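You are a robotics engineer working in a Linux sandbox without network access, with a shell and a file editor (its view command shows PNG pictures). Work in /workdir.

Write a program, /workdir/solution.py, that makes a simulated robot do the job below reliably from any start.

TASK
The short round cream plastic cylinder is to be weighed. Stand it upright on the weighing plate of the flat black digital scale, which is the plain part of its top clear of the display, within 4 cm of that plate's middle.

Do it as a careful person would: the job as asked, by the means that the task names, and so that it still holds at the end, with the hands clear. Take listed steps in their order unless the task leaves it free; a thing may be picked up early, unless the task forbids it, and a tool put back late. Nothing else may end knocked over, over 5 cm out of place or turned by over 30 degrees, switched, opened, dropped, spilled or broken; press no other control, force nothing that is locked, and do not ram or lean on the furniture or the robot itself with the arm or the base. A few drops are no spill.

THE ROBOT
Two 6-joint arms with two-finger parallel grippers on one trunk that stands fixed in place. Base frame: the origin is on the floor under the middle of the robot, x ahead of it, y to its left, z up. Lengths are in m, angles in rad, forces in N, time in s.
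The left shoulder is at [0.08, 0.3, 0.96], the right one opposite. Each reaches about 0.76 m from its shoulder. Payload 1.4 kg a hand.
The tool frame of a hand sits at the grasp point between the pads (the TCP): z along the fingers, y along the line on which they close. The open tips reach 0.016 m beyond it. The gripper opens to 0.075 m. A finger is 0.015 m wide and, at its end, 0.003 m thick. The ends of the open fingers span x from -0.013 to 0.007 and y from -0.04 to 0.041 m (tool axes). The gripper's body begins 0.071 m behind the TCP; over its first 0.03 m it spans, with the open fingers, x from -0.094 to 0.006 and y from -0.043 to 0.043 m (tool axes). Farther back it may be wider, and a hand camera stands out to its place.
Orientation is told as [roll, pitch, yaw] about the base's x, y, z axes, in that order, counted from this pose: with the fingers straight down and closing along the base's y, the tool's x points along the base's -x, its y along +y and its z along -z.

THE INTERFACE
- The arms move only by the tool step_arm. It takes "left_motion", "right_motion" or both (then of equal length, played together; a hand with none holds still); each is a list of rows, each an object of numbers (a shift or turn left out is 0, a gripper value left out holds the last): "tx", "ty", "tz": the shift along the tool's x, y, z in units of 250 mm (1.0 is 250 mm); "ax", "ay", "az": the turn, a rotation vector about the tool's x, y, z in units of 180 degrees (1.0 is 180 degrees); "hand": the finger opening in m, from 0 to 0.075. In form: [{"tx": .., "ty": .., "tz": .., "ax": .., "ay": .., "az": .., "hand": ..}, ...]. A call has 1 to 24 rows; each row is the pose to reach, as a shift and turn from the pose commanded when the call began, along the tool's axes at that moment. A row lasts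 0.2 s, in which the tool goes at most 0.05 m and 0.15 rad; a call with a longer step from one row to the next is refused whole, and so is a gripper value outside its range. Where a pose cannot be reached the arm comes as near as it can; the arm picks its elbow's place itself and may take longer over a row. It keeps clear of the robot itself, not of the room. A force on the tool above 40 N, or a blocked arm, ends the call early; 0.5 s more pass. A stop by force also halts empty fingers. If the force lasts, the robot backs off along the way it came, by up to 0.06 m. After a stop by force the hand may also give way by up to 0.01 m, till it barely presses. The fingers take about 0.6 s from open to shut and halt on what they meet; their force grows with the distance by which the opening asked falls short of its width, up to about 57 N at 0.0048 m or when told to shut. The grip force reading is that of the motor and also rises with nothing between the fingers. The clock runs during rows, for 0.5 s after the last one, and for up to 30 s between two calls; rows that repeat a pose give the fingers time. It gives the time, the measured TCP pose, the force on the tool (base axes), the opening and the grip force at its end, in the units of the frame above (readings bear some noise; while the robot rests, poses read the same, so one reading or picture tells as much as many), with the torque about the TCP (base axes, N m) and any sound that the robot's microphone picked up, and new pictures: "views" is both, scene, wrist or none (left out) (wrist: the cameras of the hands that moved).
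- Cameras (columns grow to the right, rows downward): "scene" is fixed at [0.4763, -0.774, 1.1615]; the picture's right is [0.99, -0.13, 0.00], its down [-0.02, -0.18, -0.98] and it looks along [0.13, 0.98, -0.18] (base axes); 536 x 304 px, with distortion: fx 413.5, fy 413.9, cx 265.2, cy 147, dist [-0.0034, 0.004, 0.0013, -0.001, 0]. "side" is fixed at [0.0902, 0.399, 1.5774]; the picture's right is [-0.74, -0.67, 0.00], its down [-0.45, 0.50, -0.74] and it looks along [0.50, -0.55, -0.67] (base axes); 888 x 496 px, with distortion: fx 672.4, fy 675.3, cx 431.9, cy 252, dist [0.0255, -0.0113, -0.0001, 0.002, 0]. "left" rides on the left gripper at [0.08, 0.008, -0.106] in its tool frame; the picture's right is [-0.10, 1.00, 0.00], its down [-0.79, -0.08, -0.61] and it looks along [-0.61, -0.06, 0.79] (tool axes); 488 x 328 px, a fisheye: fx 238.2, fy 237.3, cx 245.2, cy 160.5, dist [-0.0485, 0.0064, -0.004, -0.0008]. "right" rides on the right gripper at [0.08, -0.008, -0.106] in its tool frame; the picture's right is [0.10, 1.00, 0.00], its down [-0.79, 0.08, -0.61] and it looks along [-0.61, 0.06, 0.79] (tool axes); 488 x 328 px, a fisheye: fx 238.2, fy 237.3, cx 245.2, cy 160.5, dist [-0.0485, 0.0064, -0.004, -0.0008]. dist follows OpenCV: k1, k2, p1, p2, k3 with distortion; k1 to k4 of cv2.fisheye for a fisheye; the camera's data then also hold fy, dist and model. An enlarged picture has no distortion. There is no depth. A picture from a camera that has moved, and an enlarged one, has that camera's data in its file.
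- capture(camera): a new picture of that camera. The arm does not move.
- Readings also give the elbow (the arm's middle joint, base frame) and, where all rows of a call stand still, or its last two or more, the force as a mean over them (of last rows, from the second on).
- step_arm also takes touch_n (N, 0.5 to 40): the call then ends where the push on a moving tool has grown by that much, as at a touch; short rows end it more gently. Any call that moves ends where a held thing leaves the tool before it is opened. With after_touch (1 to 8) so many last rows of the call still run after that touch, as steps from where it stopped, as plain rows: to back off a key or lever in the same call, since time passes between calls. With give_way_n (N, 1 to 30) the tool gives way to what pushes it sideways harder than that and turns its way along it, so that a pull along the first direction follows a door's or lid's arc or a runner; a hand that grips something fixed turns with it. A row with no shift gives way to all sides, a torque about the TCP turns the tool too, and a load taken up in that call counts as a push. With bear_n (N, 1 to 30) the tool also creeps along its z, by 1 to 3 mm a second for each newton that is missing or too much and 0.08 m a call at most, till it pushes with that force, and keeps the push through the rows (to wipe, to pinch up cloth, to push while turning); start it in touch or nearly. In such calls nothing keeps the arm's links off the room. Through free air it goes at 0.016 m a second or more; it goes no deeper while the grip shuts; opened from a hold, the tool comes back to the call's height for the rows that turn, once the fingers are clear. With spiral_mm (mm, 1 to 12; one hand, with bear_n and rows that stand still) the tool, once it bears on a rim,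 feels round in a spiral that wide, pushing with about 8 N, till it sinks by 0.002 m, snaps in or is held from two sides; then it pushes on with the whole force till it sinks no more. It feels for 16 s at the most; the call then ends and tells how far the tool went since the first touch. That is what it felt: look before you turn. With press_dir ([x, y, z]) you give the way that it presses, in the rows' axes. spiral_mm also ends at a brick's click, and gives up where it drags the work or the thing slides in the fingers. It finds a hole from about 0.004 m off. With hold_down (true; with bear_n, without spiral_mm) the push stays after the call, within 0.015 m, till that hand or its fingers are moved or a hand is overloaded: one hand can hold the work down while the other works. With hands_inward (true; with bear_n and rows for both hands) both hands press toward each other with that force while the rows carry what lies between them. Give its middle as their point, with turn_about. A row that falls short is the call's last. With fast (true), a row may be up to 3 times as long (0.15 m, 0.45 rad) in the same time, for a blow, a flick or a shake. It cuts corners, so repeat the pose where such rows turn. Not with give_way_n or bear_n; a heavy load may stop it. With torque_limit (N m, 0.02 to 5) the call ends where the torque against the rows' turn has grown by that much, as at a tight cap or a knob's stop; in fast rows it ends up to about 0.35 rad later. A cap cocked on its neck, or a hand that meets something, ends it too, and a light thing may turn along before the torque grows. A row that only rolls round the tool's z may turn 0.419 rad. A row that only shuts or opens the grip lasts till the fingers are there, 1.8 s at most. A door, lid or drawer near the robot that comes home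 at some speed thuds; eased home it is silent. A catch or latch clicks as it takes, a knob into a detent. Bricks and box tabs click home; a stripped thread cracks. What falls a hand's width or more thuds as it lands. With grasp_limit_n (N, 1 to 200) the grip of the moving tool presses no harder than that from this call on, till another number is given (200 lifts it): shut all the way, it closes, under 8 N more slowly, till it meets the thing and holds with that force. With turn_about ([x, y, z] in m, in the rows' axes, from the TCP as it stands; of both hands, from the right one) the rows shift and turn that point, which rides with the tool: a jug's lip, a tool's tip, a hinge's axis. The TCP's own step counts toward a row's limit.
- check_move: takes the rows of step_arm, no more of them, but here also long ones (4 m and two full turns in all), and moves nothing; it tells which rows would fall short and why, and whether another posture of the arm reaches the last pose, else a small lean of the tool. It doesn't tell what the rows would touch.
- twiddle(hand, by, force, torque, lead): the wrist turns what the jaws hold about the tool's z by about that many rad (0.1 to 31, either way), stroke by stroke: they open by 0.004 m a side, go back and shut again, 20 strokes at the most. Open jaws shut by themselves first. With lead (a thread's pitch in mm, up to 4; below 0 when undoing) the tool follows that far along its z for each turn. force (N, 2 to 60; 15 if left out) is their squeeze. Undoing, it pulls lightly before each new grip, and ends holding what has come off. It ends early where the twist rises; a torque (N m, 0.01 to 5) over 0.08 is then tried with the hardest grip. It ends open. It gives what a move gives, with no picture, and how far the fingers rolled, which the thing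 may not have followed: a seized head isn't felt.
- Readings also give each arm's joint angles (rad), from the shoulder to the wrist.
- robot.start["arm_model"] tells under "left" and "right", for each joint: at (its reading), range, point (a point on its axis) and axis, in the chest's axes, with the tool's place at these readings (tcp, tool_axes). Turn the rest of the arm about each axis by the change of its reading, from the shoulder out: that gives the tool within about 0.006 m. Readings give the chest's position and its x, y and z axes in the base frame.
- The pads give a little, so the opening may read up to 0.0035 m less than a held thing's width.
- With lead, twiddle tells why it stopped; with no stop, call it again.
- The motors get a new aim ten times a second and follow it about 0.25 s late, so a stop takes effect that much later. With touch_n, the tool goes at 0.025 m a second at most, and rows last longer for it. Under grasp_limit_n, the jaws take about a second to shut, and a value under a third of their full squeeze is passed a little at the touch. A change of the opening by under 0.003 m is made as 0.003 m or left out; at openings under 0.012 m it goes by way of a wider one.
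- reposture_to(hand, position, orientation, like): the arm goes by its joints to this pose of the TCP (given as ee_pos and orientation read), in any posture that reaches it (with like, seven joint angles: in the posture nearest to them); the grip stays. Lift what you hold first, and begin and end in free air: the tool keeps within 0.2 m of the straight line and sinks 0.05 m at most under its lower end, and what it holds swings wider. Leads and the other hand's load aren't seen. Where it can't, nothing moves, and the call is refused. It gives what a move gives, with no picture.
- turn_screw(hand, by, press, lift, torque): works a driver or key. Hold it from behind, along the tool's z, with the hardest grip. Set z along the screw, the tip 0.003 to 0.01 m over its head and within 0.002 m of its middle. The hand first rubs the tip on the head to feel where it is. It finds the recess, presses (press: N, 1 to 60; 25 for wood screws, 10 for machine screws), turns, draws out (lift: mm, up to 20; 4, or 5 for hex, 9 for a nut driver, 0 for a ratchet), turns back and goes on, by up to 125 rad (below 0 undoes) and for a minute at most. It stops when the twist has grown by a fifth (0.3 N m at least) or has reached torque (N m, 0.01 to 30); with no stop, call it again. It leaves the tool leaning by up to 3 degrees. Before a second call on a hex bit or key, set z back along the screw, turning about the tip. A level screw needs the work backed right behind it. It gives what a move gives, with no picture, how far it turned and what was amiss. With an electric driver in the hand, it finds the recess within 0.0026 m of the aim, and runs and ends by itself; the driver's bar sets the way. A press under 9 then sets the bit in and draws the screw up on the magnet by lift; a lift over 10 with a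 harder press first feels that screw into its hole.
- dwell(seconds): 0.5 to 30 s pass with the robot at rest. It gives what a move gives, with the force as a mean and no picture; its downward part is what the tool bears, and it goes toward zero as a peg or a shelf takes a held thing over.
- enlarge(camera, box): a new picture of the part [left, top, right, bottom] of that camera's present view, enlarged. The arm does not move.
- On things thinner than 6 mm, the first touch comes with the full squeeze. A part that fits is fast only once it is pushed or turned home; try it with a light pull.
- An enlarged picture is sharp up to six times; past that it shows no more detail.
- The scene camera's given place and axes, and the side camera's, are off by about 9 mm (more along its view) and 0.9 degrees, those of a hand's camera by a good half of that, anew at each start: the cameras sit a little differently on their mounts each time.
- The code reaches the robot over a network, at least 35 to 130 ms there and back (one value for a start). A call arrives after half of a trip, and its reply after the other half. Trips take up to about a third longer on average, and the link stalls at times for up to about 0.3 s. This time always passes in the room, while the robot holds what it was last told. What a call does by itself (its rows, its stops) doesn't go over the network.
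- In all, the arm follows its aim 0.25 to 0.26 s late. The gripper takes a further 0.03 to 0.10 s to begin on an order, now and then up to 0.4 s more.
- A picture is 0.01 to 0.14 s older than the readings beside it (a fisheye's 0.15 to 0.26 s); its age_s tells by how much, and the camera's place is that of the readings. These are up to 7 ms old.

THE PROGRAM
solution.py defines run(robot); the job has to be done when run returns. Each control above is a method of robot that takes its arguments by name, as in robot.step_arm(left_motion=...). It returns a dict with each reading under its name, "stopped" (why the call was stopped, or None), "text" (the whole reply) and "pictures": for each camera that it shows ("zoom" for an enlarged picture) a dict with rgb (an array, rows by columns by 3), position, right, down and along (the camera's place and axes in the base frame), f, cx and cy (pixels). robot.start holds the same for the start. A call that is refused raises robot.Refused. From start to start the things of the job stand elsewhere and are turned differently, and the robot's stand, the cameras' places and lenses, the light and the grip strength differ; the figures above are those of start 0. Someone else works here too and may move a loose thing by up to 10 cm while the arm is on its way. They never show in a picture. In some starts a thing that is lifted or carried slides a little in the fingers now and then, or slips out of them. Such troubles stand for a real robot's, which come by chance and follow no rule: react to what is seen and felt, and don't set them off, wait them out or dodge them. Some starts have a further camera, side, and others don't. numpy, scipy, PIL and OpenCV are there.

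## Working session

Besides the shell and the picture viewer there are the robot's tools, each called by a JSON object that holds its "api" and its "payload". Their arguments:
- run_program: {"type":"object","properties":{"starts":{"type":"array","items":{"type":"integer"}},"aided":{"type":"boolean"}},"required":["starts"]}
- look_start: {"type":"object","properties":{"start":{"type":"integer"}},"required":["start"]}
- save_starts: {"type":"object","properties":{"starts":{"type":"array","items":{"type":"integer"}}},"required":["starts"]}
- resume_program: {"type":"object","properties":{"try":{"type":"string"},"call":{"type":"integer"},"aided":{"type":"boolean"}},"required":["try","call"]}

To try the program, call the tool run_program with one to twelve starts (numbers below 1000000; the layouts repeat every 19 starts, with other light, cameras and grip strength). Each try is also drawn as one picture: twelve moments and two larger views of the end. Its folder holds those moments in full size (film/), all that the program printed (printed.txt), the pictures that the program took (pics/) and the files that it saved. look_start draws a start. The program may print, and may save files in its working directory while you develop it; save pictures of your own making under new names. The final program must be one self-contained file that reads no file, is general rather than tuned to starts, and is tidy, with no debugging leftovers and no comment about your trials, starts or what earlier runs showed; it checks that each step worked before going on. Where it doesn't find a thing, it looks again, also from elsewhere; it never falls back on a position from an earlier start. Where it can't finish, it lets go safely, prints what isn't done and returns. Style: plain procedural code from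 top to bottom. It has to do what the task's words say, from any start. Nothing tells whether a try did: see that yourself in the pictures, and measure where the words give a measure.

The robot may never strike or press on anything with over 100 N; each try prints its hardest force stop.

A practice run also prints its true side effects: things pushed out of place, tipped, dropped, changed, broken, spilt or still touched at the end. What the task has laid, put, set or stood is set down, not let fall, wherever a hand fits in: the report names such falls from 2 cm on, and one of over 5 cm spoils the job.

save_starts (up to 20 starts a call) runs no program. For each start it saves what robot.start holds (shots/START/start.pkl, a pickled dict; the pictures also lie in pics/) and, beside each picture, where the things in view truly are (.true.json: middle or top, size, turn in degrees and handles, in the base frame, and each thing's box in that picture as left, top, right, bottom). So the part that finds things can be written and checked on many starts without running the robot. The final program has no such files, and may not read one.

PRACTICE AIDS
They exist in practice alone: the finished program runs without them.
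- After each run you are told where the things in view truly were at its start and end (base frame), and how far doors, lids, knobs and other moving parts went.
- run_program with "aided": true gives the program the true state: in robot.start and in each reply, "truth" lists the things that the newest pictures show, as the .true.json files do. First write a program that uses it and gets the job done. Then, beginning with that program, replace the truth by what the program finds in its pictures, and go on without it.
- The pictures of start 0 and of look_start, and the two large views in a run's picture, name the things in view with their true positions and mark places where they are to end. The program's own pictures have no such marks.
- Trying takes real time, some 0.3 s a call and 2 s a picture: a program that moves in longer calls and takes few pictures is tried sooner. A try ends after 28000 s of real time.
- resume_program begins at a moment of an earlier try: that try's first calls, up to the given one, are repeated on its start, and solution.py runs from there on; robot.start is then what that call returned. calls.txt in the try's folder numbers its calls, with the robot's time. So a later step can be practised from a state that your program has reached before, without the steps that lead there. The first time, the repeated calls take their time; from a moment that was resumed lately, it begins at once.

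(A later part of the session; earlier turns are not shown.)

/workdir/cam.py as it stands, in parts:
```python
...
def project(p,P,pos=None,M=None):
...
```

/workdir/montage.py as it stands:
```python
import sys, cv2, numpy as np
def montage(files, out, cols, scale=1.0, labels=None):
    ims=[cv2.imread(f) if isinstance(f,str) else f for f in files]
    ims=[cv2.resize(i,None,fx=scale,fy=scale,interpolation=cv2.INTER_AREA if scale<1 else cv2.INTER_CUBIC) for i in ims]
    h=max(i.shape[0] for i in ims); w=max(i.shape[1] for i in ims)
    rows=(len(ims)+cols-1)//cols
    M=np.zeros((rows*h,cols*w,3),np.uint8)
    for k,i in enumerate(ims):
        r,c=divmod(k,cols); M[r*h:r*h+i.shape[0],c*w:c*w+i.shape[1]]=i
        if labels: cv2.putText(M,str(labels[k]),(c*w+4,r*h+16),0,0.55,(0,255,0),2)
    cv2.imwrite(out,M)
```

View /workdir/v/a.png

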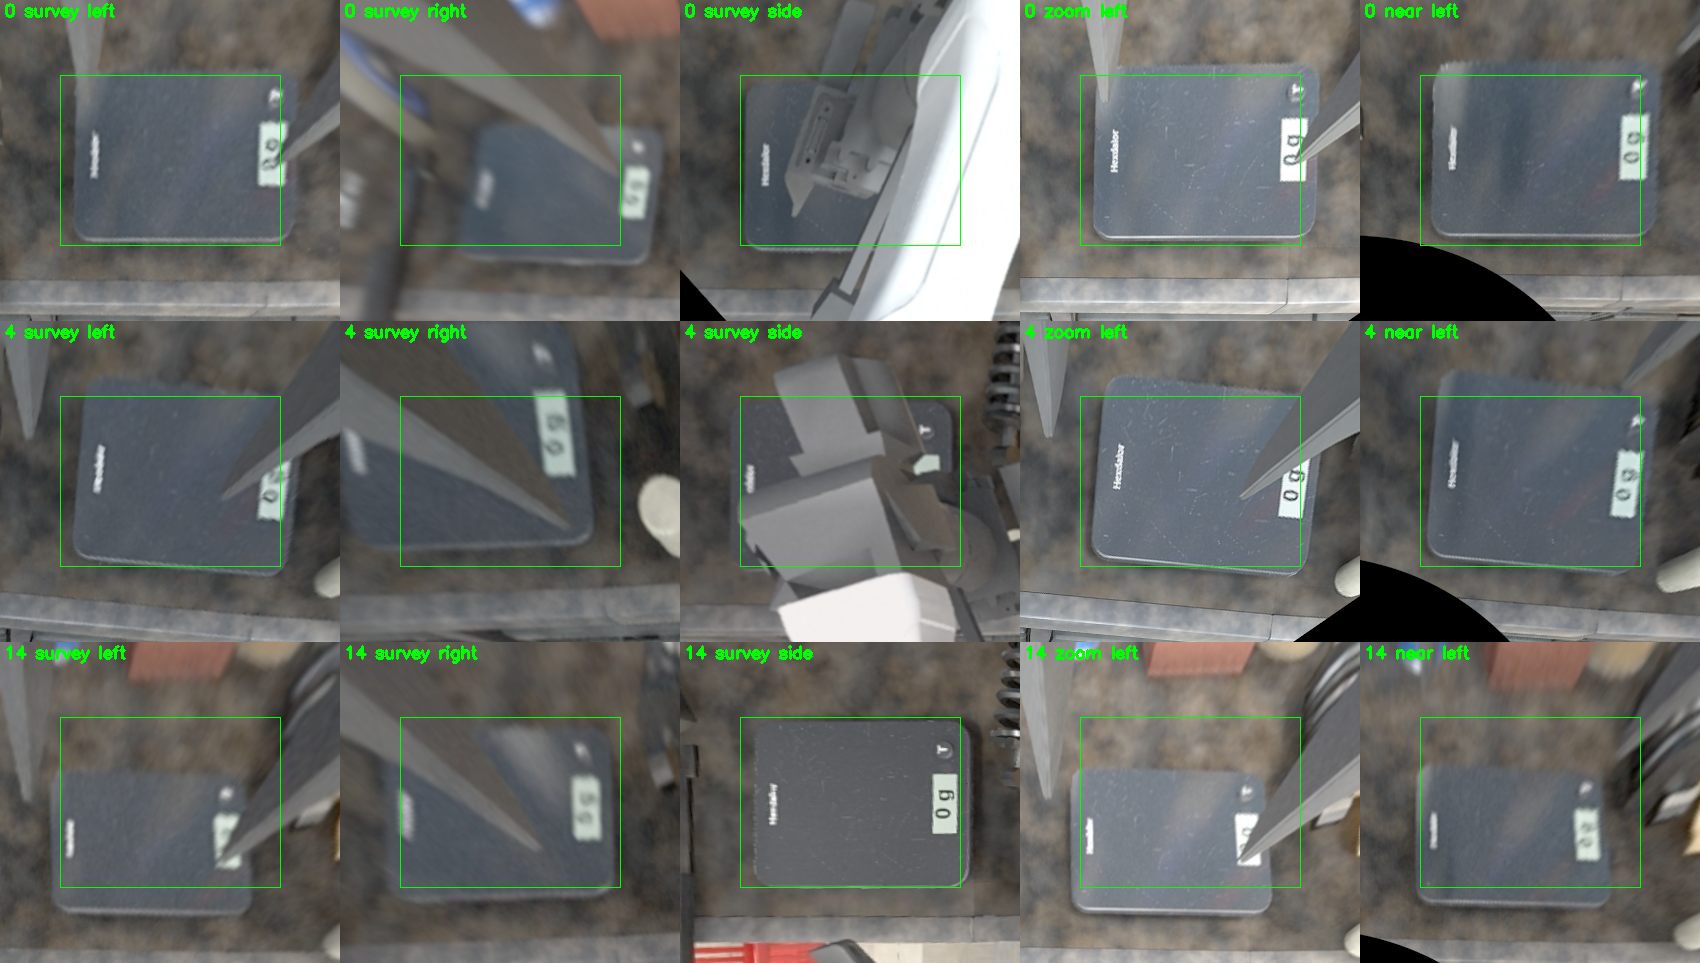

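```bash
cd /workdir; cat > solution.py <<'E'
import numpy as np, pickle, sys
sys.path.insert(0,'/workdir')
from cam import project
from scipy.spatial.transform import Rotation as Rot
R0=np.diag([-1.,1,-1])
def axes(yaw,lean): return Rot.from_euler('xyz',[0,-lean,yaw]).as_matrix()@R0
def pose(r,h): return np.array(r[h+'_ee_pos']), Rot.from_euler('xyz',r[h+'_orientation']).as_matrix()@R0
LOG=[]
def rows(r,h,p,R,n=None):
    p0,A=pose(r,h)
    d=A.T@(np.array(p)-p0); w=Rot.from_matrix(A.T@R).as_rotvec()
    n=n or int(np.ceil(max(np.linalg.norm(d)/0.03,np.linalg.norm(w)/0.12,2)))
    return [dict(zip(('tx','ty','tz','ax','ay','az'),map(float,np.r_[d/0.25,w/np.pi]*k/n))) for k in range(1,n+1)]
def go(robot,r,**t):
    n=max(len(rows(r,h,*v)) for h,v in t.items())
    r=robot.step_arm(views='none',**{h+'_motion':rows(r,h,*v,n) for h,v in t.items()})
    for h,v in t.items():
        p,A=pose(r,h); LOG.append(('move',h,r,v))
    return r
def shot(robot,r,c,tag,P=None,half=0.05):
    s=robot.capture(camera=c); p=s['pictures'][c]; LOG.append((tag,c,r,p,s['truth']))
    if P is not None:
        q=project(p,np.array(P)); h=238*(half/np.linalg.norm(P-p['position'])+0.1)
        b=[int(max(0,q[0]-h)),int(max(0,q[1]-h)),int(min(488,q[0]+h)),int(min(328,q[1]+h))]
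        try:
            s=robot.enlarge(camera=c,box=b); LOG.append((tag+'_zoom',c,r,s['pictures']['zoom'],s['truth']))
        except robot.Refused as e: print('refused',b,e)
def need(r,z):
    for t in np.radians(np.arange(20,53,1.)):
        zw=z-.96+.24*np.cos(t)+.043*np.sin(t)
        if .02+np.sqrt(.503**2-zw**2)+.24*np.sin(t)-.043*np.cos(t)>=r: break
    return t
def polar(h,az,rad,z,lean):
    s=1 if h=='left' else -1
    return (np.array([.06+rad*np.cos(az),.3*s+rad*np.sin(az),z]),axes(az,lean))
def run(robot):
    r=robot.start
    D=np.radians
    T={o['name']:o for o in r['truth']}
    C=np.array(T['nylon drift']['centre']); S=np.array(T['kitchen scale pan']['top'])
    for c in('left','right'): LOG.append(('start',c,r.copy(),r['pictures'][c],r['truth']))
    r=go(robot,r,left=([0.39,0.3,1.0],axes(0,D(5))),right=([0.39,-0.3,1.0],axes(0,D(5))))
    t=dict(left=polar('left',D(-20),.48,1.03,D(33)),right=polar('right',D(20),.45,1.03,D(24)))
    r=go(robot,r,**t)
    shot(robot,r,'left','survey',S,0.13); shot(robot,r,'right','survey',C)
    r=go(robot,r,left=polar('left',D(0),.40,1.03,D(20)))
    for h in('right','left'):
        d=C[:2]-[.06,.3 if h=='left' else -.3]; az=np.arctan2(d[1],d[0]); rad=np.hypot(*d)
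        lean=need(rad,.90); 
        if h=='left':
            rad=min(rad,.67); r=go(robot,r,left=polar(h,az,.5,1.02,lean))
        for tag,back,z in(('a',.06,.975),('b',.025,.945),('c',0.01,.922)):
            t={h:polar(h,az,rad-back,z,lean)}
            r=go(robot,r,**t)
            shot(robot,r,h,tag,C)
        if h=='right':
            r=go(robot,r,right=polar(h,az,.46,1.0,lean)); r=go(robot,r,right=polar(h,0,.40,1.03,D(20)))
    r=go(robot,r,left=polar('left',az,rad-.08,1.0,lean))
    d=S[:2]-[.06,.3]; az=np.arctan2(d[1],d[0]); rad=np.hypot(*d)
    r=go(robot,r,left=polar('left',az,rad-.08,1.02,lean)); shot(robot,r,'left','s1',S,.13)
    r=go(robot,r,left=polar('left',az,rad-.02,.96,lean)); shot(robot,r,'left','s2',S,.13)
    for l in LOG: l[2].pop('pictures',None)
    pickle.dump(LOG,open('log.pkl','wb'))
E
```

```text
(no output)
```

{"api": "run_program", "payload": {"starts": [0,1,4,6,8,14,17,18], "aided": true}}

```text
start 0: the program ran to its end; ended at 27 s after 35 calls; force stops 0; side effects: none; picture: runs/004_start0/film.png
truly, at the start (base frame, m): nylon drift middle [0.533, -0.109, 0.877], turned 16.0 degrees; kitchen scale pan top [0.62, 0.118, 0.878], turned 0.0 degrees; pedal spanner middle [0.55, 0.305, 0.868], turned 2.0 degrees; 8 mm spanner middle [0.528, -0.35, 0.863], turned 90.0 degrees; 28 mm ball bearing middle [0.56, -0.22, 0.863], turned 0.0 degrees; whip chain middle [0.551, -0.405, 0.864], turned to -0.0 degrees (shut -80.0, open 80.0); socket middle [0.56, -0.335, 0.773], turned 0.0 degrees; socket middle [0.572, -0.285, 0.773], turned 30.0 degrees; bit tray middle [0.583, -0.285, 0.77], turned 0.0 degrees; adjustable spanner middle [0.545, 0.43, 0.773], turned 95.0 degrees; whip chain middle [0.578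, -0.451, 0.864], turned to -0.0 degrees (shut -80.0, open 80.0); whip chain middle [0.609, -0.416, 0.864], turned to 0.0 degrees (shut -80.0, open 80.0); g clamp middle [0.6, 0.45, 0.873], turned 80.0 degrees; whip chain middle [0.607, -0.44, 0.864], turned to -0.0 degrees (shut -80.0, open 80.0); small tub middle [0.6, 0.165, 0.772], turned 0.0 degrees; kitchen scale middle [0.62, 0.1, 0.869], turned 0.0 degrees
truly, at the end (base frame, m): nylon drift middle [0.533, -0.109, 0.877], turned 16.0 degrees; kitchen scale pan top [0.62, 0.118, 0.878], turned 0.0 degrees; kitchen scale middle [0.62, 0.1, 0.869], turned 0.0 degrees; kitchen scale tare button middle [0.675, 0.014, 0.879], slid to -0.0 (shut 0.0, open 0.002); 8 mm spanner middle [0.528, -0.35, 0.863], turned 90.0 degrees; 28 mm ball bearing middle [0.56, -0.22, 0.863], turned 0.0 degrees; pedal spanner middle [0.55, 0.305, 0.868], turned 2.0 degrees; whip chain middle [0.551, -0.405, 0.864], turned to -0.0 degrees (shut -80.0, open 80.0); whip chain middle [0.55, -0.435, 0.864], turned to 0.0 degrees (shut -80.0, open 80.0); tape measure middle [0.73, 0.32, 0.893], turned 30.0 degrees; whip chain middle [0.609, -0.416, 0.864], turned to 0.0 degrees (shut -80.0, open 80.0); whip chain middle [0.578, -0.451, 0.864], turned to -0.0 degrees (shut -80.0, open 80.0); coil shock middle [0.747, -0.084, 0.887], turned -8.0 degrees; whip chain middle [0.607, -0.44, 0.864], turned to -0.0 degrees (shut -80.0, open 80.0); bit tray middle [0.583, -0.285, 0.77], turned 0.0 degrees; pliers middle [0.648, -0.482, 0.868], turned -175.0 degrees
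truly, parts that move: whip chain turns from -80 (shut) to 80 (open) degrees: -0 at the start, -0 to -0 on the way, -0 at the end; whip chain turns from -80 (shut) to 80 (open) degrees: -0 at the start, -0 to -0 on the way, -0 at the end; whip chain turns from -80 (shut) to 80 (open) degrees: 0 at the start, 0 to 0 on the way, 0 at the end; whip chain turns from -80 (shut) to 80 (open) degrees: -0 at the start, -0 to -0 on the way, -0 at the end; kitchen scale tare button slides from 0 (shut) to 2 (open) mm: -0 at the start, -0 to -0 on the way, -0 at the end; whip chain turns from -80 (shut) to 80 (open) degrees: -0 at the start, -0 to -0 on the way, -0 at the end; whip chain turns from -80 (shut) to 80 (open) degrees: 0 at the start, 0 to 0 on the way, 0 at the end

start 1: the program ran to its end; ended at 23 s after 35 calls; force stops 0; side effects: none; picture: runs/004_start1/film.png
truly, at the start (base frame, m): nylon drift middle [0.562, -0.119, 0.877], turned -176.0 degrees; kitchen scale pan top [0.62, 0.118, 0.878], turned 0.0 degrees; pedal spanner middle [0.55, 0.305, 0.868], turned 2.0 degrees; 8 mm spanner middle [0.528, -0.35, 0.863], turned 90.0 degrees; 28 mm ball bearing middle [0.56, -0.22, 0.863], turned 0.0 degrees; whip chain middle [0.551, -0.405, 0.864], turned to -0.0 degrees (shut -80.0, open 80.0); socket middle [0.56, -0.335, 0.773], turned 0.0 degrees; whip chain middle [0.55, -0.435, 0.864], turned to 0.0 degrees (shut -80.0, open 80.0); socket middle [0.572, -0.285, 0.773], turned 30.0 degrees; bit tray middle [0.583, -0.285, 0.77], turned 0.0 degrees; adjustable spanner middle [0.545, 0.43, 0.773], turned 95.0 degrees; whip chain middle [0.578, -0.451, 0.864], turned to -0.0 degrees (shut -80.0, open 80.0); whip chain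 middle [0.609, -0.416, 0.864], turned to 0.0 degrees (shut -80.0, open 80.0); g clamp middle [0.6, 0.45, 0.873], turned 80.0 degrees; whip chain middle [0.607, -0.44, 0.864], turned to -0.0 degrees (shut -80.0, open 80.0); small tub middle [0.6, 0.165, 0.772], turned 0.0 degrees
truly, at the end (base frame, m): nylon drift middle [0.562, -0.119, 0.877], turned -176.0 degrees; kitchen scale pan top [0.62, 0.118, 0.878], turned 0.0 degrees; kitchen scale middle [0.62, 0.1, 0.869], turned 0.0 degrees; kitchen scale tare button middle [0.675, 0.014, 0.879], slid to -0.0 (shut 0.0, open 0.002); 8 mm spanner middle [0.528, -0.35, 0.863], turned 90.0 degrees; 28 mm ball bearing middle [0.56, -0.22, 0.863], turned 0.0 degrees; pedal spanner middle [0.55, 0.305, 0.868], turned 2.0 degrees; whip chain middle [0.551, -0.405, 0.864], turned to -0.0 degrees (shut -80.0, open 80.0); whip chain middle [0.55, -0.435, 0.864], turned to 0.0 degrees (shut -80.0, open 80.0); tape measure middle [0.73, 0.32, 0.893], turned 30.0 degrees; whip chain middle [0.609, -0.416, 0.864], turned to 0.0 degrees (shut -80.0, open 80.0); whip chain middle [0.578, -0.451, 0.864], turned to -0.0 degrees (shut -80.0, open 80.0); whip chain middle [0.607, -0.44, 0.864], turned to -0.0 degrees (shut -80.0, open 80.0); coil shock middle [0.747, -0.084, 0.887], turned -8.0 degrees; pliers middle [0.648, -0.482, 0.868], turned -175.0 degrees; chain whip middle [0.69, -0.375, 0.865], turned 2.0 degrees
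truly, parts that move: whip chain turns from -80 (shut) to 80 (open) degrees: -0 at the start, -0 to -0 on the way, -0 at the end; whip chain turns from -80 (shut) to 80 (open) degrees: 0 at the start, 0 to 0 on the way, 0 at the end; whip chain turns from -80 (shut) to 80 (open) degrees: -0 at the start, -0 to -0 on the way, -0 at the end; whip chain turns from -80 (shut) to 80 (open) degrees: 0 at the start, 0 to 0 on the way, 0 at the end; whip chain turns from -80 (shut) to 80 (open) degrees: -0 at the start, -0 to -0 on the way, -0 at the end; kitchen scale tare button slides from 0 (shut) to 2 (open) mm: -0 at the start, -0 to -0 on the way, -0 at the end; whip chain turns from -80 (shut) to 80 (open) degrees: -0 at the start, -0 to -0 on the way, -0 at the end

start 4: the program ran to its end; ended at 23 s after 35 calls; force stops 0; side effects: none; picture: runs/004_start4/film.png
truly, at the start (base frame, m): nylon drift middle [0.55, -0.132, 0.877], turned 156.0 degrees; kitchen scale pan top [0.62, 0.068, 0.878], turned 0.0 degrees; pedal spanner middle [0.55, 0.255, 0.868], turned 2.0 degrees; 8 mm spanner middle [0.528, -0.4, 0.863], turned 90.0 degrees; 28 mm ball bearing middle [0.56, -0.27, 0.863], turned 0.0 degrees; adjustable spanner middle [0.545, 0.38, 0.773], turned 95.0 degrees; whip chain middle [0.551, -0.455, 0.864], turned to -0.0 degrees (shut -80.0, open 80.0); bit tray middle [0.583, -0.335, 0.77], turned 0.0 degrees; g clamp middle [0.6, 0.4, 0.873], turned 80.0 degrees; whip chain middle [0.55, -0.485, 0.864], turned to 0.0 degrees (shut -80.0, open 80.0); whip chain middle [0.609, -0.466, 0.864], turned to 0.0 degrees (shut -80.0, open 80.0); whip chain middle [0.578, -0.501, 0.864], turned to -0.0 degrees (shut -80.0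, open 80.0); whip chain middle [0.607, -0.49, 0.864], turned to -0.0 degrees (shut -80.0, open 80.0); bit tray middle [0.583, -0.115, 0.77], turned 0.0 degrees; small tub middle [0.6, 0.115, 0.772], turned 0.0 degrees; derailleur middle [0.581, 0.553, 0.881], turned 170.0 degrees
truly, at the end (base frame, m): nylon drift middle [0.559, -0.208, 0.877], turned 151.0 degrees; kitchen scale pan top [0.62, 0.068, 0.878], turned 0.0 degrees; kitchen scale middle [0.62, 0.05, 0.869], turned 0.0 degrees; kitchen scale tare button middle [0.675, -0.036, 0.879], slid to -0.0 (shut 0.0, open 0.002); 28 mm ball bearing middle [0.56, -0.27, 0.863], turned 0.0 degrees; 8 mm spanner middle [0.528, -0.4, 0.863], turned 90.0 degrees; pedal spanner middle [0.55, 0.255, 0.868], turned 2.0 degrees; tape measure middle [0.73, 0.27, 0.893], turned 30.0 degrees; whip chain middle [0.551, -0.455, 0.864], turned to -0.0 degrees (shut -80.0, open 80.0); whip chain middle [0.55, -0.485, 0.864], turned to 0.0 degrees (shut -80.0, open 80.0); coil shock middle [0.747, -0.134, 0.887], turned -8.0 degrees; whip chain middle [0.609, -0.466, 0.864], turned to 0.0 degrees (shut -80.0, open 80.0); whip chain middle [0.578, -0.501, 0.864], turned to -0.0 degrees (shut -80.0, open 80.0); whip chain middle [0.607, -0.49, 0.864], turned to -0.0 degrees (shut -80.0, open 80.0); chain whip middle [0.69, -0.425, 0.865], turned 2.0 degrees; spray paint can middle [0.92, 0.15, 0.949], turned 0.0 degrees
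truly, parts that move: whip chain turns from -80 (shut) to 80 (open) degrees: -0 at the start, -0 to -0 on the way, -0 at the end; whip chain turns from -80 (shut) to 80 (open) degrees: 0 at the start, 0 to 0 on the way, 0 at the end; whip chain turns from -80 (shut) to 80 (open) degrees: 0 at the start, 0 to 0 on the way, 0 at the end; whip chain turns from -80 (shut) to 80 (open) degrees: -0 at the start, -0 to -0 on the way, -0 at the end; whip chain turns from -80 (shut) to 80 (open) degrees: -0 at the start, -0 to -0 on the way, -0 at the end; upper jockey wheel turns from 0 (shut) to 360 (open) degrees: -0.1 at the start, -0.1 to -0.1 on the way, -0.1 at the end; kitchen scale tare button slides from 0 (shut) to 2 (open) mm: -0 at the start, -0 to -0 on the way, -0 at the end; whip chain turns from -80 (shut) to 80 (open) degrees: -0 at the start, -0 to -0 on the way, -0 at the end

start 6: the program ran to its end; ended at 25 s after 35 calls; force stops 0; side effects: none; picture: runs/004_start6/film.png
truly, at the start (base frame, m): nylon drift middle [0.599, -0.057, 0.877], turned -138.0 degrees; kitchen scale pan top [0.67, 0.118, 0.878], turned 0.0 degrees; pedal spanner middle [0.6, 0.305, 0.868], turned 2.0 degrees; 8 mm spanner middle [0.578, -0.35, 0.863], turned 90.0 degrees; whip chain middle [0.601, -0.405, 0.864], turned to -0.0 degrees (shut -80.0, open 80.0); 28 mm ball bearing middle [0.61, -0.22, 0.863], turned 0.0 degrees; whip chain middle [0.6, -0.435, 0.864], turned to 0.0 degrees (shut -80.0, open 80.0); socket middle [0.61, -0.335, 0.773], turned 0.0 degrees; socket middle [0.622, -0.285, 0.773], turned 30.0 degrees; bit tray middle [0.633, -0.285, 0.77], turned 0.0 degrees; adjustable spanner middle [0.595, 0.43, 0.773], turned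 95.0 degrees; socket middle [0.634, -0.235, 0.773], turned 60.0 degrees; whip chain middle [0.628, -0.451, 0.864], turned to -0.0 degrees (shut -80.0, open 80.0); whip chain middle [0.659, -0.416, 0.864], turned to 0.0 degrees (shut -80.0, open 80.0); g clamp middle [0.65, 0.45, 0.873], turned 80.0 degrees; whip chain middle [0.657, -0.44, 0.864], turned to -0.0 degrees (shut -80.0, open 80.0)
truly, at the end (base frame, m): nylon drift middle [0.599, -0.135, 0.877], turned -138.0 degrees; kitchen scale pan top [0.67, 0.118, 0.878], turned 0.0 degrees; kitchen scale middle [0.67, 0.1, 0.869], turned 0.0 degrees; kitchen scale tare button middle [0.725, 0.014, 0.879], slid to -0.0 (shut 0.0, open 0.002); 8 mm spanner middle [0.578, -0.35, 0.863], turned 90.0 degrees; pedal spanner middle [0.6, 0.305, 0.868], turned 2.0 degrees; 28 mm ball bearing middle [0.61, -0.22, 0.863], turned 0.0 degrees; whip chain middle [0.601, -0.405, 0.864], turned to -0.0 degrees (shut -80.0, open 80.0); tape measure middle [0.78, 0.32, 0.893], turned 30.0 degrees; whip chain middle [0.6, -0.435, 0.864], turned to 0.0 degrees (shut -80.0, open 80.0); coil shock middle [0.797, -0.084, 0.887], turned -8.0 degrees; bit tray middle [0.633, -0.065, 0.77], turned 0.0 degrees; whip chain middle [0.628, -0.451, 0.864], turned to -0.0 degrees (shut -80.0, open 80.0); whip chain middle [0.659, -0.416, 0.864], turned to 0.0 degrees (shut -80.0, open 80.0); whip chain middle [0.657, -0.44, 0.864], turned to -0.0 degrees (shut -80.0, open 80.0); bit tray middle [0.633, -0.285, 0.77], turned 0.0 degrees
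truly, parts that move: whip chain turns from -80 (shut) to 80 (open) degrees: -0 at the start, -0 to -0 on the way, -0 at the end; whip chain turns from -80 (shut) to 80 (open) degrees: 0 at the start, 0 to 0 on the way, 0 at the end; whip chain turns from -80 (shut) to 80 (open) degrees: -0 at the start, -0 to -0 on the way, -0 at the end; whip chain turns from -80 (shut) to 80 (open) degrees: 0 at the start, 0 to 0 on the way, 0 at the end; whip chain turns from -80 (shut) to 80 (open) degrees: -0 at the start, -0 to -0 on the way, -0 at the end; kitchen scale tare button slides from 0 (shut) to 2 (open) mm: -0 at the start, -0 to -0 on the way, -0 at the end; whip chain turns from -80 (shut) to 80 (open) degrees: -0 at the start, -0 to -0 on the way, -0 at the end

start 8: the program ran to its end; ended at 26 s after 35 calls; force stops 0; side effects: none; picture: runs/004_start8/film.png
truly, at the start (base frame, m): nylon drift middle [0.513, -0.162, 0.878], turned -77.0 degrees; kitchen scale pan top [0.62, 0.118, 0.878], turned 0.0 degrees; pedal spanner middle [0.55, 0.305, 0.868], turned 2.0 degrees; 8 mm spanner middle [0.528, -0.35, 0.863], turned 90.0 degrees; 28 mm ball bearing middle [0.56, -0.22, 0.863], turned 0.0 degrees; socket middle [0.56, -0.335, 0.773], turned 0.0 degrees; socket middle [0.572, -0.285, 0.773], turned 30.0 degrees; bit tray middle [0.583, -0.285, 0.77], turned 0.0 degrees; adjustable spanner middle [0.545, 0.43, 0.773], turned 95.0 degrees; whip chain middle [0.578, -0.451, 0.864], turned to -0.0 degrees (shut -80.0, open 80.0); whip chain middle [0.609, -0.416, 0.864], turned to 0.0 degrees (shut -80.0, open 80.0); g clamp middle [0.6, 0.45, 0.873], turned 80.0 degrees; whip chain middle [0.607, -0.44, 0.864], turned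 to -0.0 degrees (shut -80.0, open 80.0); socket middle [0.56, -0.125, 0.773], turned 0.0 degrees; small tub middle [0.6, 0.165, 0.772], turned 0.0 degrees; kitchen scale middle [0.62, 0.1, 0.869], turned 0.0 degrees
truly, at the end (base frame, m): nylon drift middle [0.513, -0.162, 0.878], turned -77.0 degrees; kitchen scale pan top [0.62, 0.118, 0.878], turned 0.0 degrees; kitchen scale middle [0.62, 0.1, 0.869], turned 0.0 degrees; kitchen scale tare button middle [0.675, 0.014, 0.879], slid to -0.0 (shut 0.0, open 0.002); 8 mm spanner middle [0.528, -0.35, 0.863], turned 90.0 degrees; 28 mm ball bearing middle [0.56, -0.22, 0.863], turned 0.0 degrees; whip chain middle [0.551, -0.405, 0.864], turned to -0.0 degrees (shut -80.0, open 80.0); pedal spanner middle [0.55, 0.305, 0.868], turned 2.0 degrees; whip chain middle [0.55, -0.435, 0.864], turned to 0.0 degrees (shut -80.0, open 80.0); tape measure middle [0.73, 0.32, 0.893], turned 30.0 degrees; whip chain middle [0.609, -0.416, 0.864], turned to 0.0 degrees (shut -80.0, open 80.0); whip chain middle [0.578, -0.451, 0.864], turned to -0.0 degrees (shut -80.0, open 80.0); whip chain middle [0.607, -0.44, 0.864], turned to -0.0 degrees (shut -80.0, open 80.0); coil shock middle [0.747, -0.084, 0.887], turned -8.0 degrees; bit tray middle [0.583, -0.285, 0.77], turned 0.0 degrees; pliers middle [0.648, -0.482, 0.868], turned -175.0 degrees
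truly, parts that move: whip chain turns from -80 (shut) to 80 (open) degrees: -0 at the start, -0 to -0 on the way, -0 at the end; whip chain turns from -80 (shut) to 80 (open) degrees: 0 at the start, 0 to 0 on the way, 0 at the end; whip chain turns from -80 (shut) to 80 (open) degrees: -0 at the start, -0 to -0 on the way, -0 at the end; kitchen scale tare button slides from 0 (shut) to 2 (open) mm: -0 at the start, -0 to -0 on the way, -0 at the end; whip chain turns from -80 (shut) to 80 (open) degrees: -0 at the start, -0 to -0 on the way, -0 at the end; whip chain turns from -80 (shut) to 80 (open) degrees: -0 at the start, -0 to -0 on the way, -0 at the end; whip chain turns from -80 (shut) to 80 (open) degrees: 0 at the start, 0 to 0 on the way, 0 at the end

start 14: the program ran to its end; ended at 23 s after 35 calls; force stops 0; side effects: none; picture: runs/004_start14/film.png
truly, at the start (base frame, m): nylon drift middle [0.568, -0.18, 0.878], turned 56.0 degrees; kitchen scale pan top [0.67, 0.068, 0.878], turned 0.0 degrees; pedal spanner middle [0.6, 0.255, 0.868], turned 2.0 degrees; 8 mm spanner middle [0.578, -0.4, 0.863], turned 90.0 degrees; 28 mm ball bearing middle [0.61, -0.27, 0.863], turned 0.0 degrees; adjustable spanner middle [0.595, 0.38, 0.773], turned 95.0 degrees; socket middle [0.622, -0.335, 0.773], turned 30.0 degrees; socket middle [0.61, -0.385, 0.773], turned 0.0 degrees; whip chain middle [0.601, -0.455, 0.864], turned to -0.0 degrees (shut -80.0, open 80.0); socket middle [0.634, -0.285, 0.773], turned 60.0 degrees; bit tray middle [0.633, -0.335, 0.77], turned 0.0 degrees; socket middle [0.61, -0.175, 0.773], turned 0.0 degrees; whip chain middle [0.6, -0.485, 0.864], turned to 0.0 degrees (shut -80.0, open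 80.0); g clamp middle [0.65, 0.4, 0.873], turned 80.0 degrees; whip chain middle [0.628, -0.501, 0.864], turned to -0.0 degrees (shut -80.0, open 80.0); socket middle [0.622, -0.125, 0.773], turned 30.0 degrees
truly, at the end (base frame, m): nylon drift middle [0.568, -0.18, 0.878], turned 56.0 degrees; kitchen scale pan top [0.67, 0.068, 0.878], turned 0.0 degrees; kitchen scale middle [0.67, 0.05, 0.869], turned 0.0 degrees; kitchen scale tare button middle [0.725, -0.036, 0.879], slid to -0.0 (shut 0.0, open 0.002); 28 mm ball bearing middle [0.61, -0.27, 0.863], turned 0.0 degrees; 8 mm spanner middle [0.578, -0.4, 0.863], turned 90.0 degrees; pedal spanner middle [0.6, 0.255, 0.868], turned 2.0 degrees; tape measure middle [0.78, 0.27, 0.893], turned 30.0 degrees; whip chain middle [0.601, -0.455, 0.864], turned to -0.0 degrees (shut -80.0, open 80.0); coil shock middle [0.797, -0.134, 0.887], turned -8.0 degrees; whip chain middle [0.6, -0.485, 0.864], turned to 0.0 degrees (shut -80.0, open 80.0); bit tray middle [0.633, -0.115, 0.77], turned 0.0 degrees; whip chain middle [0.659, -0.466, 0.864], turned to 0.0 degrees (shut -80.0, open 80.0); whip chain middle [0.628, -0.501, 0.864], turned to -0.0 degrees (shut -80.0, open 80.0); whip chain middle [0.657, -0.49, 0.864], turned to -0.0 degrees (shut -80.0, open 80.0); bit tray middle [0.633, -0.335, 0.77], turned 0.0 degrees
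truly, parts that move: whip chain turns from -80 (shut) to 80 (open) degrees: -0 at the start, -0 to -0 on the way, -0 at the end; whip chain turns from -80 (shut) to 80 (open) degrees: 0 at the start, 0 to 0 on the way, 0 at the end; whip chain turns from -80 (shut) to 80 (open) degrees: -0 at the start, -0 to -0 on the way, -0 at the end; whip chain turns from -80 (shut) to 80 (open) degrees: 0 at the start, 0 to 0 on the way, 0 at the end; kitchen scale tare button slides from 0 (shut) to 2 (open) mm: -0 at the start, -0 to -0 on the way, -0 at the end; whip chain turns from -80 (shut) to 80 (open) degrees: -0 at the start, -0 to -0 on the way, -0 at the end; upper jockey wheel turns from 0 (shut) to 360 (open) degrees: -0.1 at the start, -0.1 to -0.1 on the way, -0.1 at the end; whip chain turns from -80 (shut) to 80 (open) degrees: -0 at the start, -0 to -0 on the way, -0 at the end

start 17: the program ran to its end; ended at 27 s after 35 calls; force stops 0; side effects: none; picture: runs/004_start17/film.png
truly, at the start (base frame, m): nylon drift middle [0.567, -0.049, 0.878], turned 29.0 degrees; kitchen scale pan top [0.67, 0.168, 0.878], turned 0.0 degrees; pedal spanner middle [0.6, 0.355, 0.868], turned 2.0 degrees; 8 mm spanner middle [0.578, -0.3, 0.863], turned 90.0 degrees; whip chain middle [0.601, -0.355, 0.864], turned to -0.0 degrees (shut -80.0, open 80.0); whip chain middle [0.6, -0.385, 0.864], turned to 0.0 degrees (shut -80.0, open 80.0); socket middle [0.61, -0.285, 0.773], turned 0.0 degrees; whip chain middle [0.628, -0.401, 0.864], turned to -0.0 degrees (shut -80.0, open 80.0); 28 mm ball bearing middle [0.61, -0.17, 0.863], turned 0.0 degrees; socket middle [0.622, -0.235, 0.773], turned 30.0 degrees; whip chain middle [0.659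, -0.366, 0.864], turned to 0.0 degrees (shut -80.0, open 80.0); bit tray middle [0.633, -0.235, 0.77], turned 0.0 degrees; whip chain middle [0.657, -0.39, 0.864], turned to -0.0 degrees (shut -80.0, open 80.0); socket middle [0.634, -0.185, 0.773], turned 60.0 degrees; small tub middle [0.65, 0.215, 0.772], turned 0.0 degrees; adjustable spanner middle [0.595, 0.48, 0.773], turned 95.0 degrees
truly, at the end (base frame, m): nylon drift middle [0.567, -0.049, 0.878], turned 29.0 degrees; kitchen scale pan top [0.67, 0.168, 0.878], turned 0.0 degrees; kitchen scale middle [0.67, 0.15, 0.869], turned 0.0 degrees; kitchen scale tare button middle [0.725, 0.064, 0.879], slid to -0.0 (shut 0.0, open 0.002); pedal spanner middle [0.6, 0.355, 0.868], turned 2.0 degrees; 8 mm spanner middle [0.578, -0.3, 0.863], turned 90.0 degrees; whip chain middle [0.601, -0.355, 0.864], turned to -0.0 degrees (shut -80.0, open 80.0); whip chain middle [0.6, -0.385, 0.864], turned to 0.0 degrees (shut -80.0, open 80.0); tape measure middle [0.78, 0.37, 0.893], turned 30.0 degrees; bit tray middle [0.633, -0.015, 0.77], turned 0.0 degrees; whip chain middle [0.628, -0.401, 0.864], turned to -0.0 degrees (shut -80.0, open 80.0); 28 mm ball bearing middle [0.61, -0.17, 0.863], turned 0.0 degrees; coil shock middle [0.797, -0.034, 0.887], turned -8.0 degrees; whip chain middle [0.659, -0.366, 0.864], turned to 0.0 degrees (shut -80.0, open 80.0); whip chain middle [0.657, -0.39, 0.864], turned to -0.0 degrees (shut -80.0, open 80.0); pliers middle [0.698, -0.432, 0.868], turned -175.0 degrees
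truly, parts that move: whip chain turns from -80 (shut) to 80 (open) degrees: -0 at the start, -0 to -0 on the way, -0 at the end; whip chain turns from -80 (shut) to 80 (open) degrees: 0 at the start, 0 to 0 on the way, 0 at the end; whip chain turns from -80 (shut) to 80 (open) degrees: -0 at the start, -0 to -0 on the way, -0 at the end; whip chain turns from -80 (shut) to 80 (open) degrees: 0 at the start, 0 to 0 on the way, 0 at the end; whip chain turns from -80 (shut) to 80 (open) degrees: -0 at the start, -0 to -0 on the way, -0 at the end; kitchen scale tare button slides from 0 (shut) to 2 (open) mm: -0 at the start, -0 to -0 on the way, -0 at the end

start 18: the program ran to its end; ended at 24 s after 35 calls; force stops 0; side effects: none; picture: runs/004_start18/film.png
truly, at the start (base frame, m): nylon drift middle [0.628, -0.092, 0.877], turned -163.0 degrees; kitchen scale pan top [0.67, 0.118, 0.878], turned 0.0 degrees; pedal spanner middle [0.6, 0.305, 0.868], turned 2.0 degrees; 8 mm spanner middle [0.578, -0.35, 0.863], turned 90.0 degrees; 28 mm ball bearing middle [0.61, -0.22, 0.863], turned 0.0 degrees; whip chain middle [0.601, -0.405, 0.864], turned to -0.0 degrees (shut -80.0, open 80.0); socket middle [0.61, -0.335, 0.773], turned 0.0 degrees; whip chain middle [0.6, -0.435, 0.864], turned to 0.0 degrees (shut -80.0, open 80.0); socket middle [0.622, -0.285, 0.773], turned 30.0 degrees; bit tray middle [0.633, -0.285, 0.77], turned 0.0 degrees; adjustable spanner middle [0.595, 0.43, 0.773], turned 95.0 degrees; whip chain middle [0.628, -0.451, 0.864], turned to -0.0 degrees (shut -80.0, open 80.0); whip chain middle [0.659, -0.416, 0.864], turned to 0.0 degrees (shut -80.0, open 80.0); g clamp middle [0.65, 0.45, 0.873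], turned 80.0 degrees; whip chain middle [0.657, -0.44, 0.864], turned to -0.0 degrees (shut -80.0, open 80.0); socket middle [0.61, -0.125, 0.773], turned 0.0 degrees
truly, at the end (base frame, m): nylon drift middle [0.628, -0.092, 0.877], turned -163.0 degrees; kitchen scale pan top [0.67, 0.118, 0.878], turned 0.0 degrees; kitchen scale middle [0.67, 0.1, 0.869], turned 0.0 degrees; kitchen scale tare button middle [0.725, 0.014, 0.879], slid to -0.0 (shut 0.0, open 0.002); 8 mm spanner middle [0.578, -0.35, 0.863], turned 90.0 degrees; pedal spanner middle [0.6, 0.305, 0.868], turned 2.0 degrees; 28 mm ball bearing middle [0.61, -0.22, 0.863], turned 0.0 degrees; whip chain middle [0.601, -0.405, 0.864], turned to -0.0 degrees (shut -80.0, open 80.0); tape measure middle [0.78, 0.32, 0.893], turned 30.0 degrees; whip chain middle [0.6, -0.435, 0.864], turned to 0.0 degrees (shut -80.0, open 80.0); coil shock middle [0.797, -0.084, 0.887], turned -8.0 degrees; bit tray middle [0.633, -0.065, 0.77], turned 0.0 degrees; whip chain middle [0.628, -0.451, 0.864], turned to -0.0 degrees (shut -80.0, open 80.0); whip chain middle [0.659, -0.416, 0.864], turned to 0.0 degrees (shut -80.0, open 80.0); whip chain middle [0.657, -0.44, 0.864], turned to -0.0 degrees (shut -80.0, open 80.0); bit tray middle [0.633, -0.285, 0.77], turned 0.0 degrees
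truly, parts that move: whip chain turns from -80 (shut) to 80 (open) degrees: -0 at the start, -0 to -0 on the way, -0 at the end; whip chain turns from -80 (shut) to 80 (open) degrees: 0 at the start, 0 to 0 on the way, 0 at the end; whip chain turns from -80 (shut) to 80 (open) degrees: -0 at the start, -0 to -0 on the way, -0 at the end; whip chain turns from -80 (shut) to 80 (open) degrees: 0 at the start, 0 to 0 on the way, 0 at the end; whip chain turns from -80 (shut) to 80 (open) degrees: -0 at the start, -0 to -0 on the way, -0 at the end; kitchen scale tare button slides from 0 (shut) to 2 (open) mm: -0 at the start, -0 to -0 on the way, -0 at the end; whip chain turns from -80 (shut) to 80 (open) degrees: -0 at the start, -0 to -0 on the way, -0 at the end; first middle tower top drawer slides from 0 (shut) to 300 (open) mm: 0 at the start, 0 to 0 on the way, 0 at the end
```

```bash
cd /workdir; cat > data.py <<'E'
import pickle,glob,numpy as np
def shots(run,i):
    L=pickle.load(open(f'/workdir/runs/{run}_start{i}/log.pkl','rb'))
    return [l for l in L if l[0]!='move']
def tr(t,name='nylon drift',key='centre'):
    for o in t:
        if o['name']==name: return np.array(o[key])
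E
python3 -c "
from data import *
from montage import *
for i in (4,6):
  print([(l[0],l[1][0],tr(l[4])) for l in shots('004',i) if 'zoom' not in l[0]])
S=shots('004',1)[2:]
montage([cv2.resize(l[3]['rgb'][...,::-1],None,fx=.66,fy=.66,interpolation=cv2.INTER_AREA) if 'zoom' in l[0] else l[3]['rgb'][...,::-1].copy() for l in S],'v/a.png',4,.8,[l[0]+' '+l[1] for l in S])
"
```

```text
[('start', 'l', array([ 0.55 , -0.132,  0.877])), ('start', 'r', array([ 0.55 , -0.132,  0.877])), ('survey', 'l', array([ 0.55 , -0.132,  0.877])), ('survey', 'r', array([ 0.55 , -0.132,  0.877])), ('a', 'r', array([ 0.55 , -0.132,  0.877])), ('b', 'r', array([ 0.557, -0.191,  0.877])), ('c', 'r', array([ 0.559, -0.208,  0.877])), ('a', 'l', array([ 0.559, -0.208,  0.877])), ('b', 'l', array([ 0.559, -0.208,  0.877])), ('c', 'l', array([ 0.559, -0.208,  0.877])), ('s1', 'l', array([ 0.559, -0.208,  0.877])), ('s2', 'l', array([ 0.559, -0.208,  0.877]))]
[('start', 'l', array([ 0.599, -0.057,  0.877])), ('start', 'r', array([ 0.599, -0.057,  0.877])), ('survey', 'l', array([ 0.599, -0.057,  0.877])), ('survey', 'r', array([ 0.599, -0.057,  0.877])), ('a', 'r', array([ 0.599, -0.057,  0.877])), ('b', 'r', array([ 0.599, -0.135,  0.877])), ('c', 'r', array([ 0.599, -0.135,  0.877])), ('a', 'l', array([ 0.599, -0.135,  0.877])), ('b', 'l', array([ 0.599, -0.135,  0.877])), ('c', 'l', array([ 0.599, -0.135,  0.877])), ('s1', 'l', array([ 0.599, -0.135,  0.877])), ('s2', 'l', array([ 0.599, -0.135,  0.877]))]
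```

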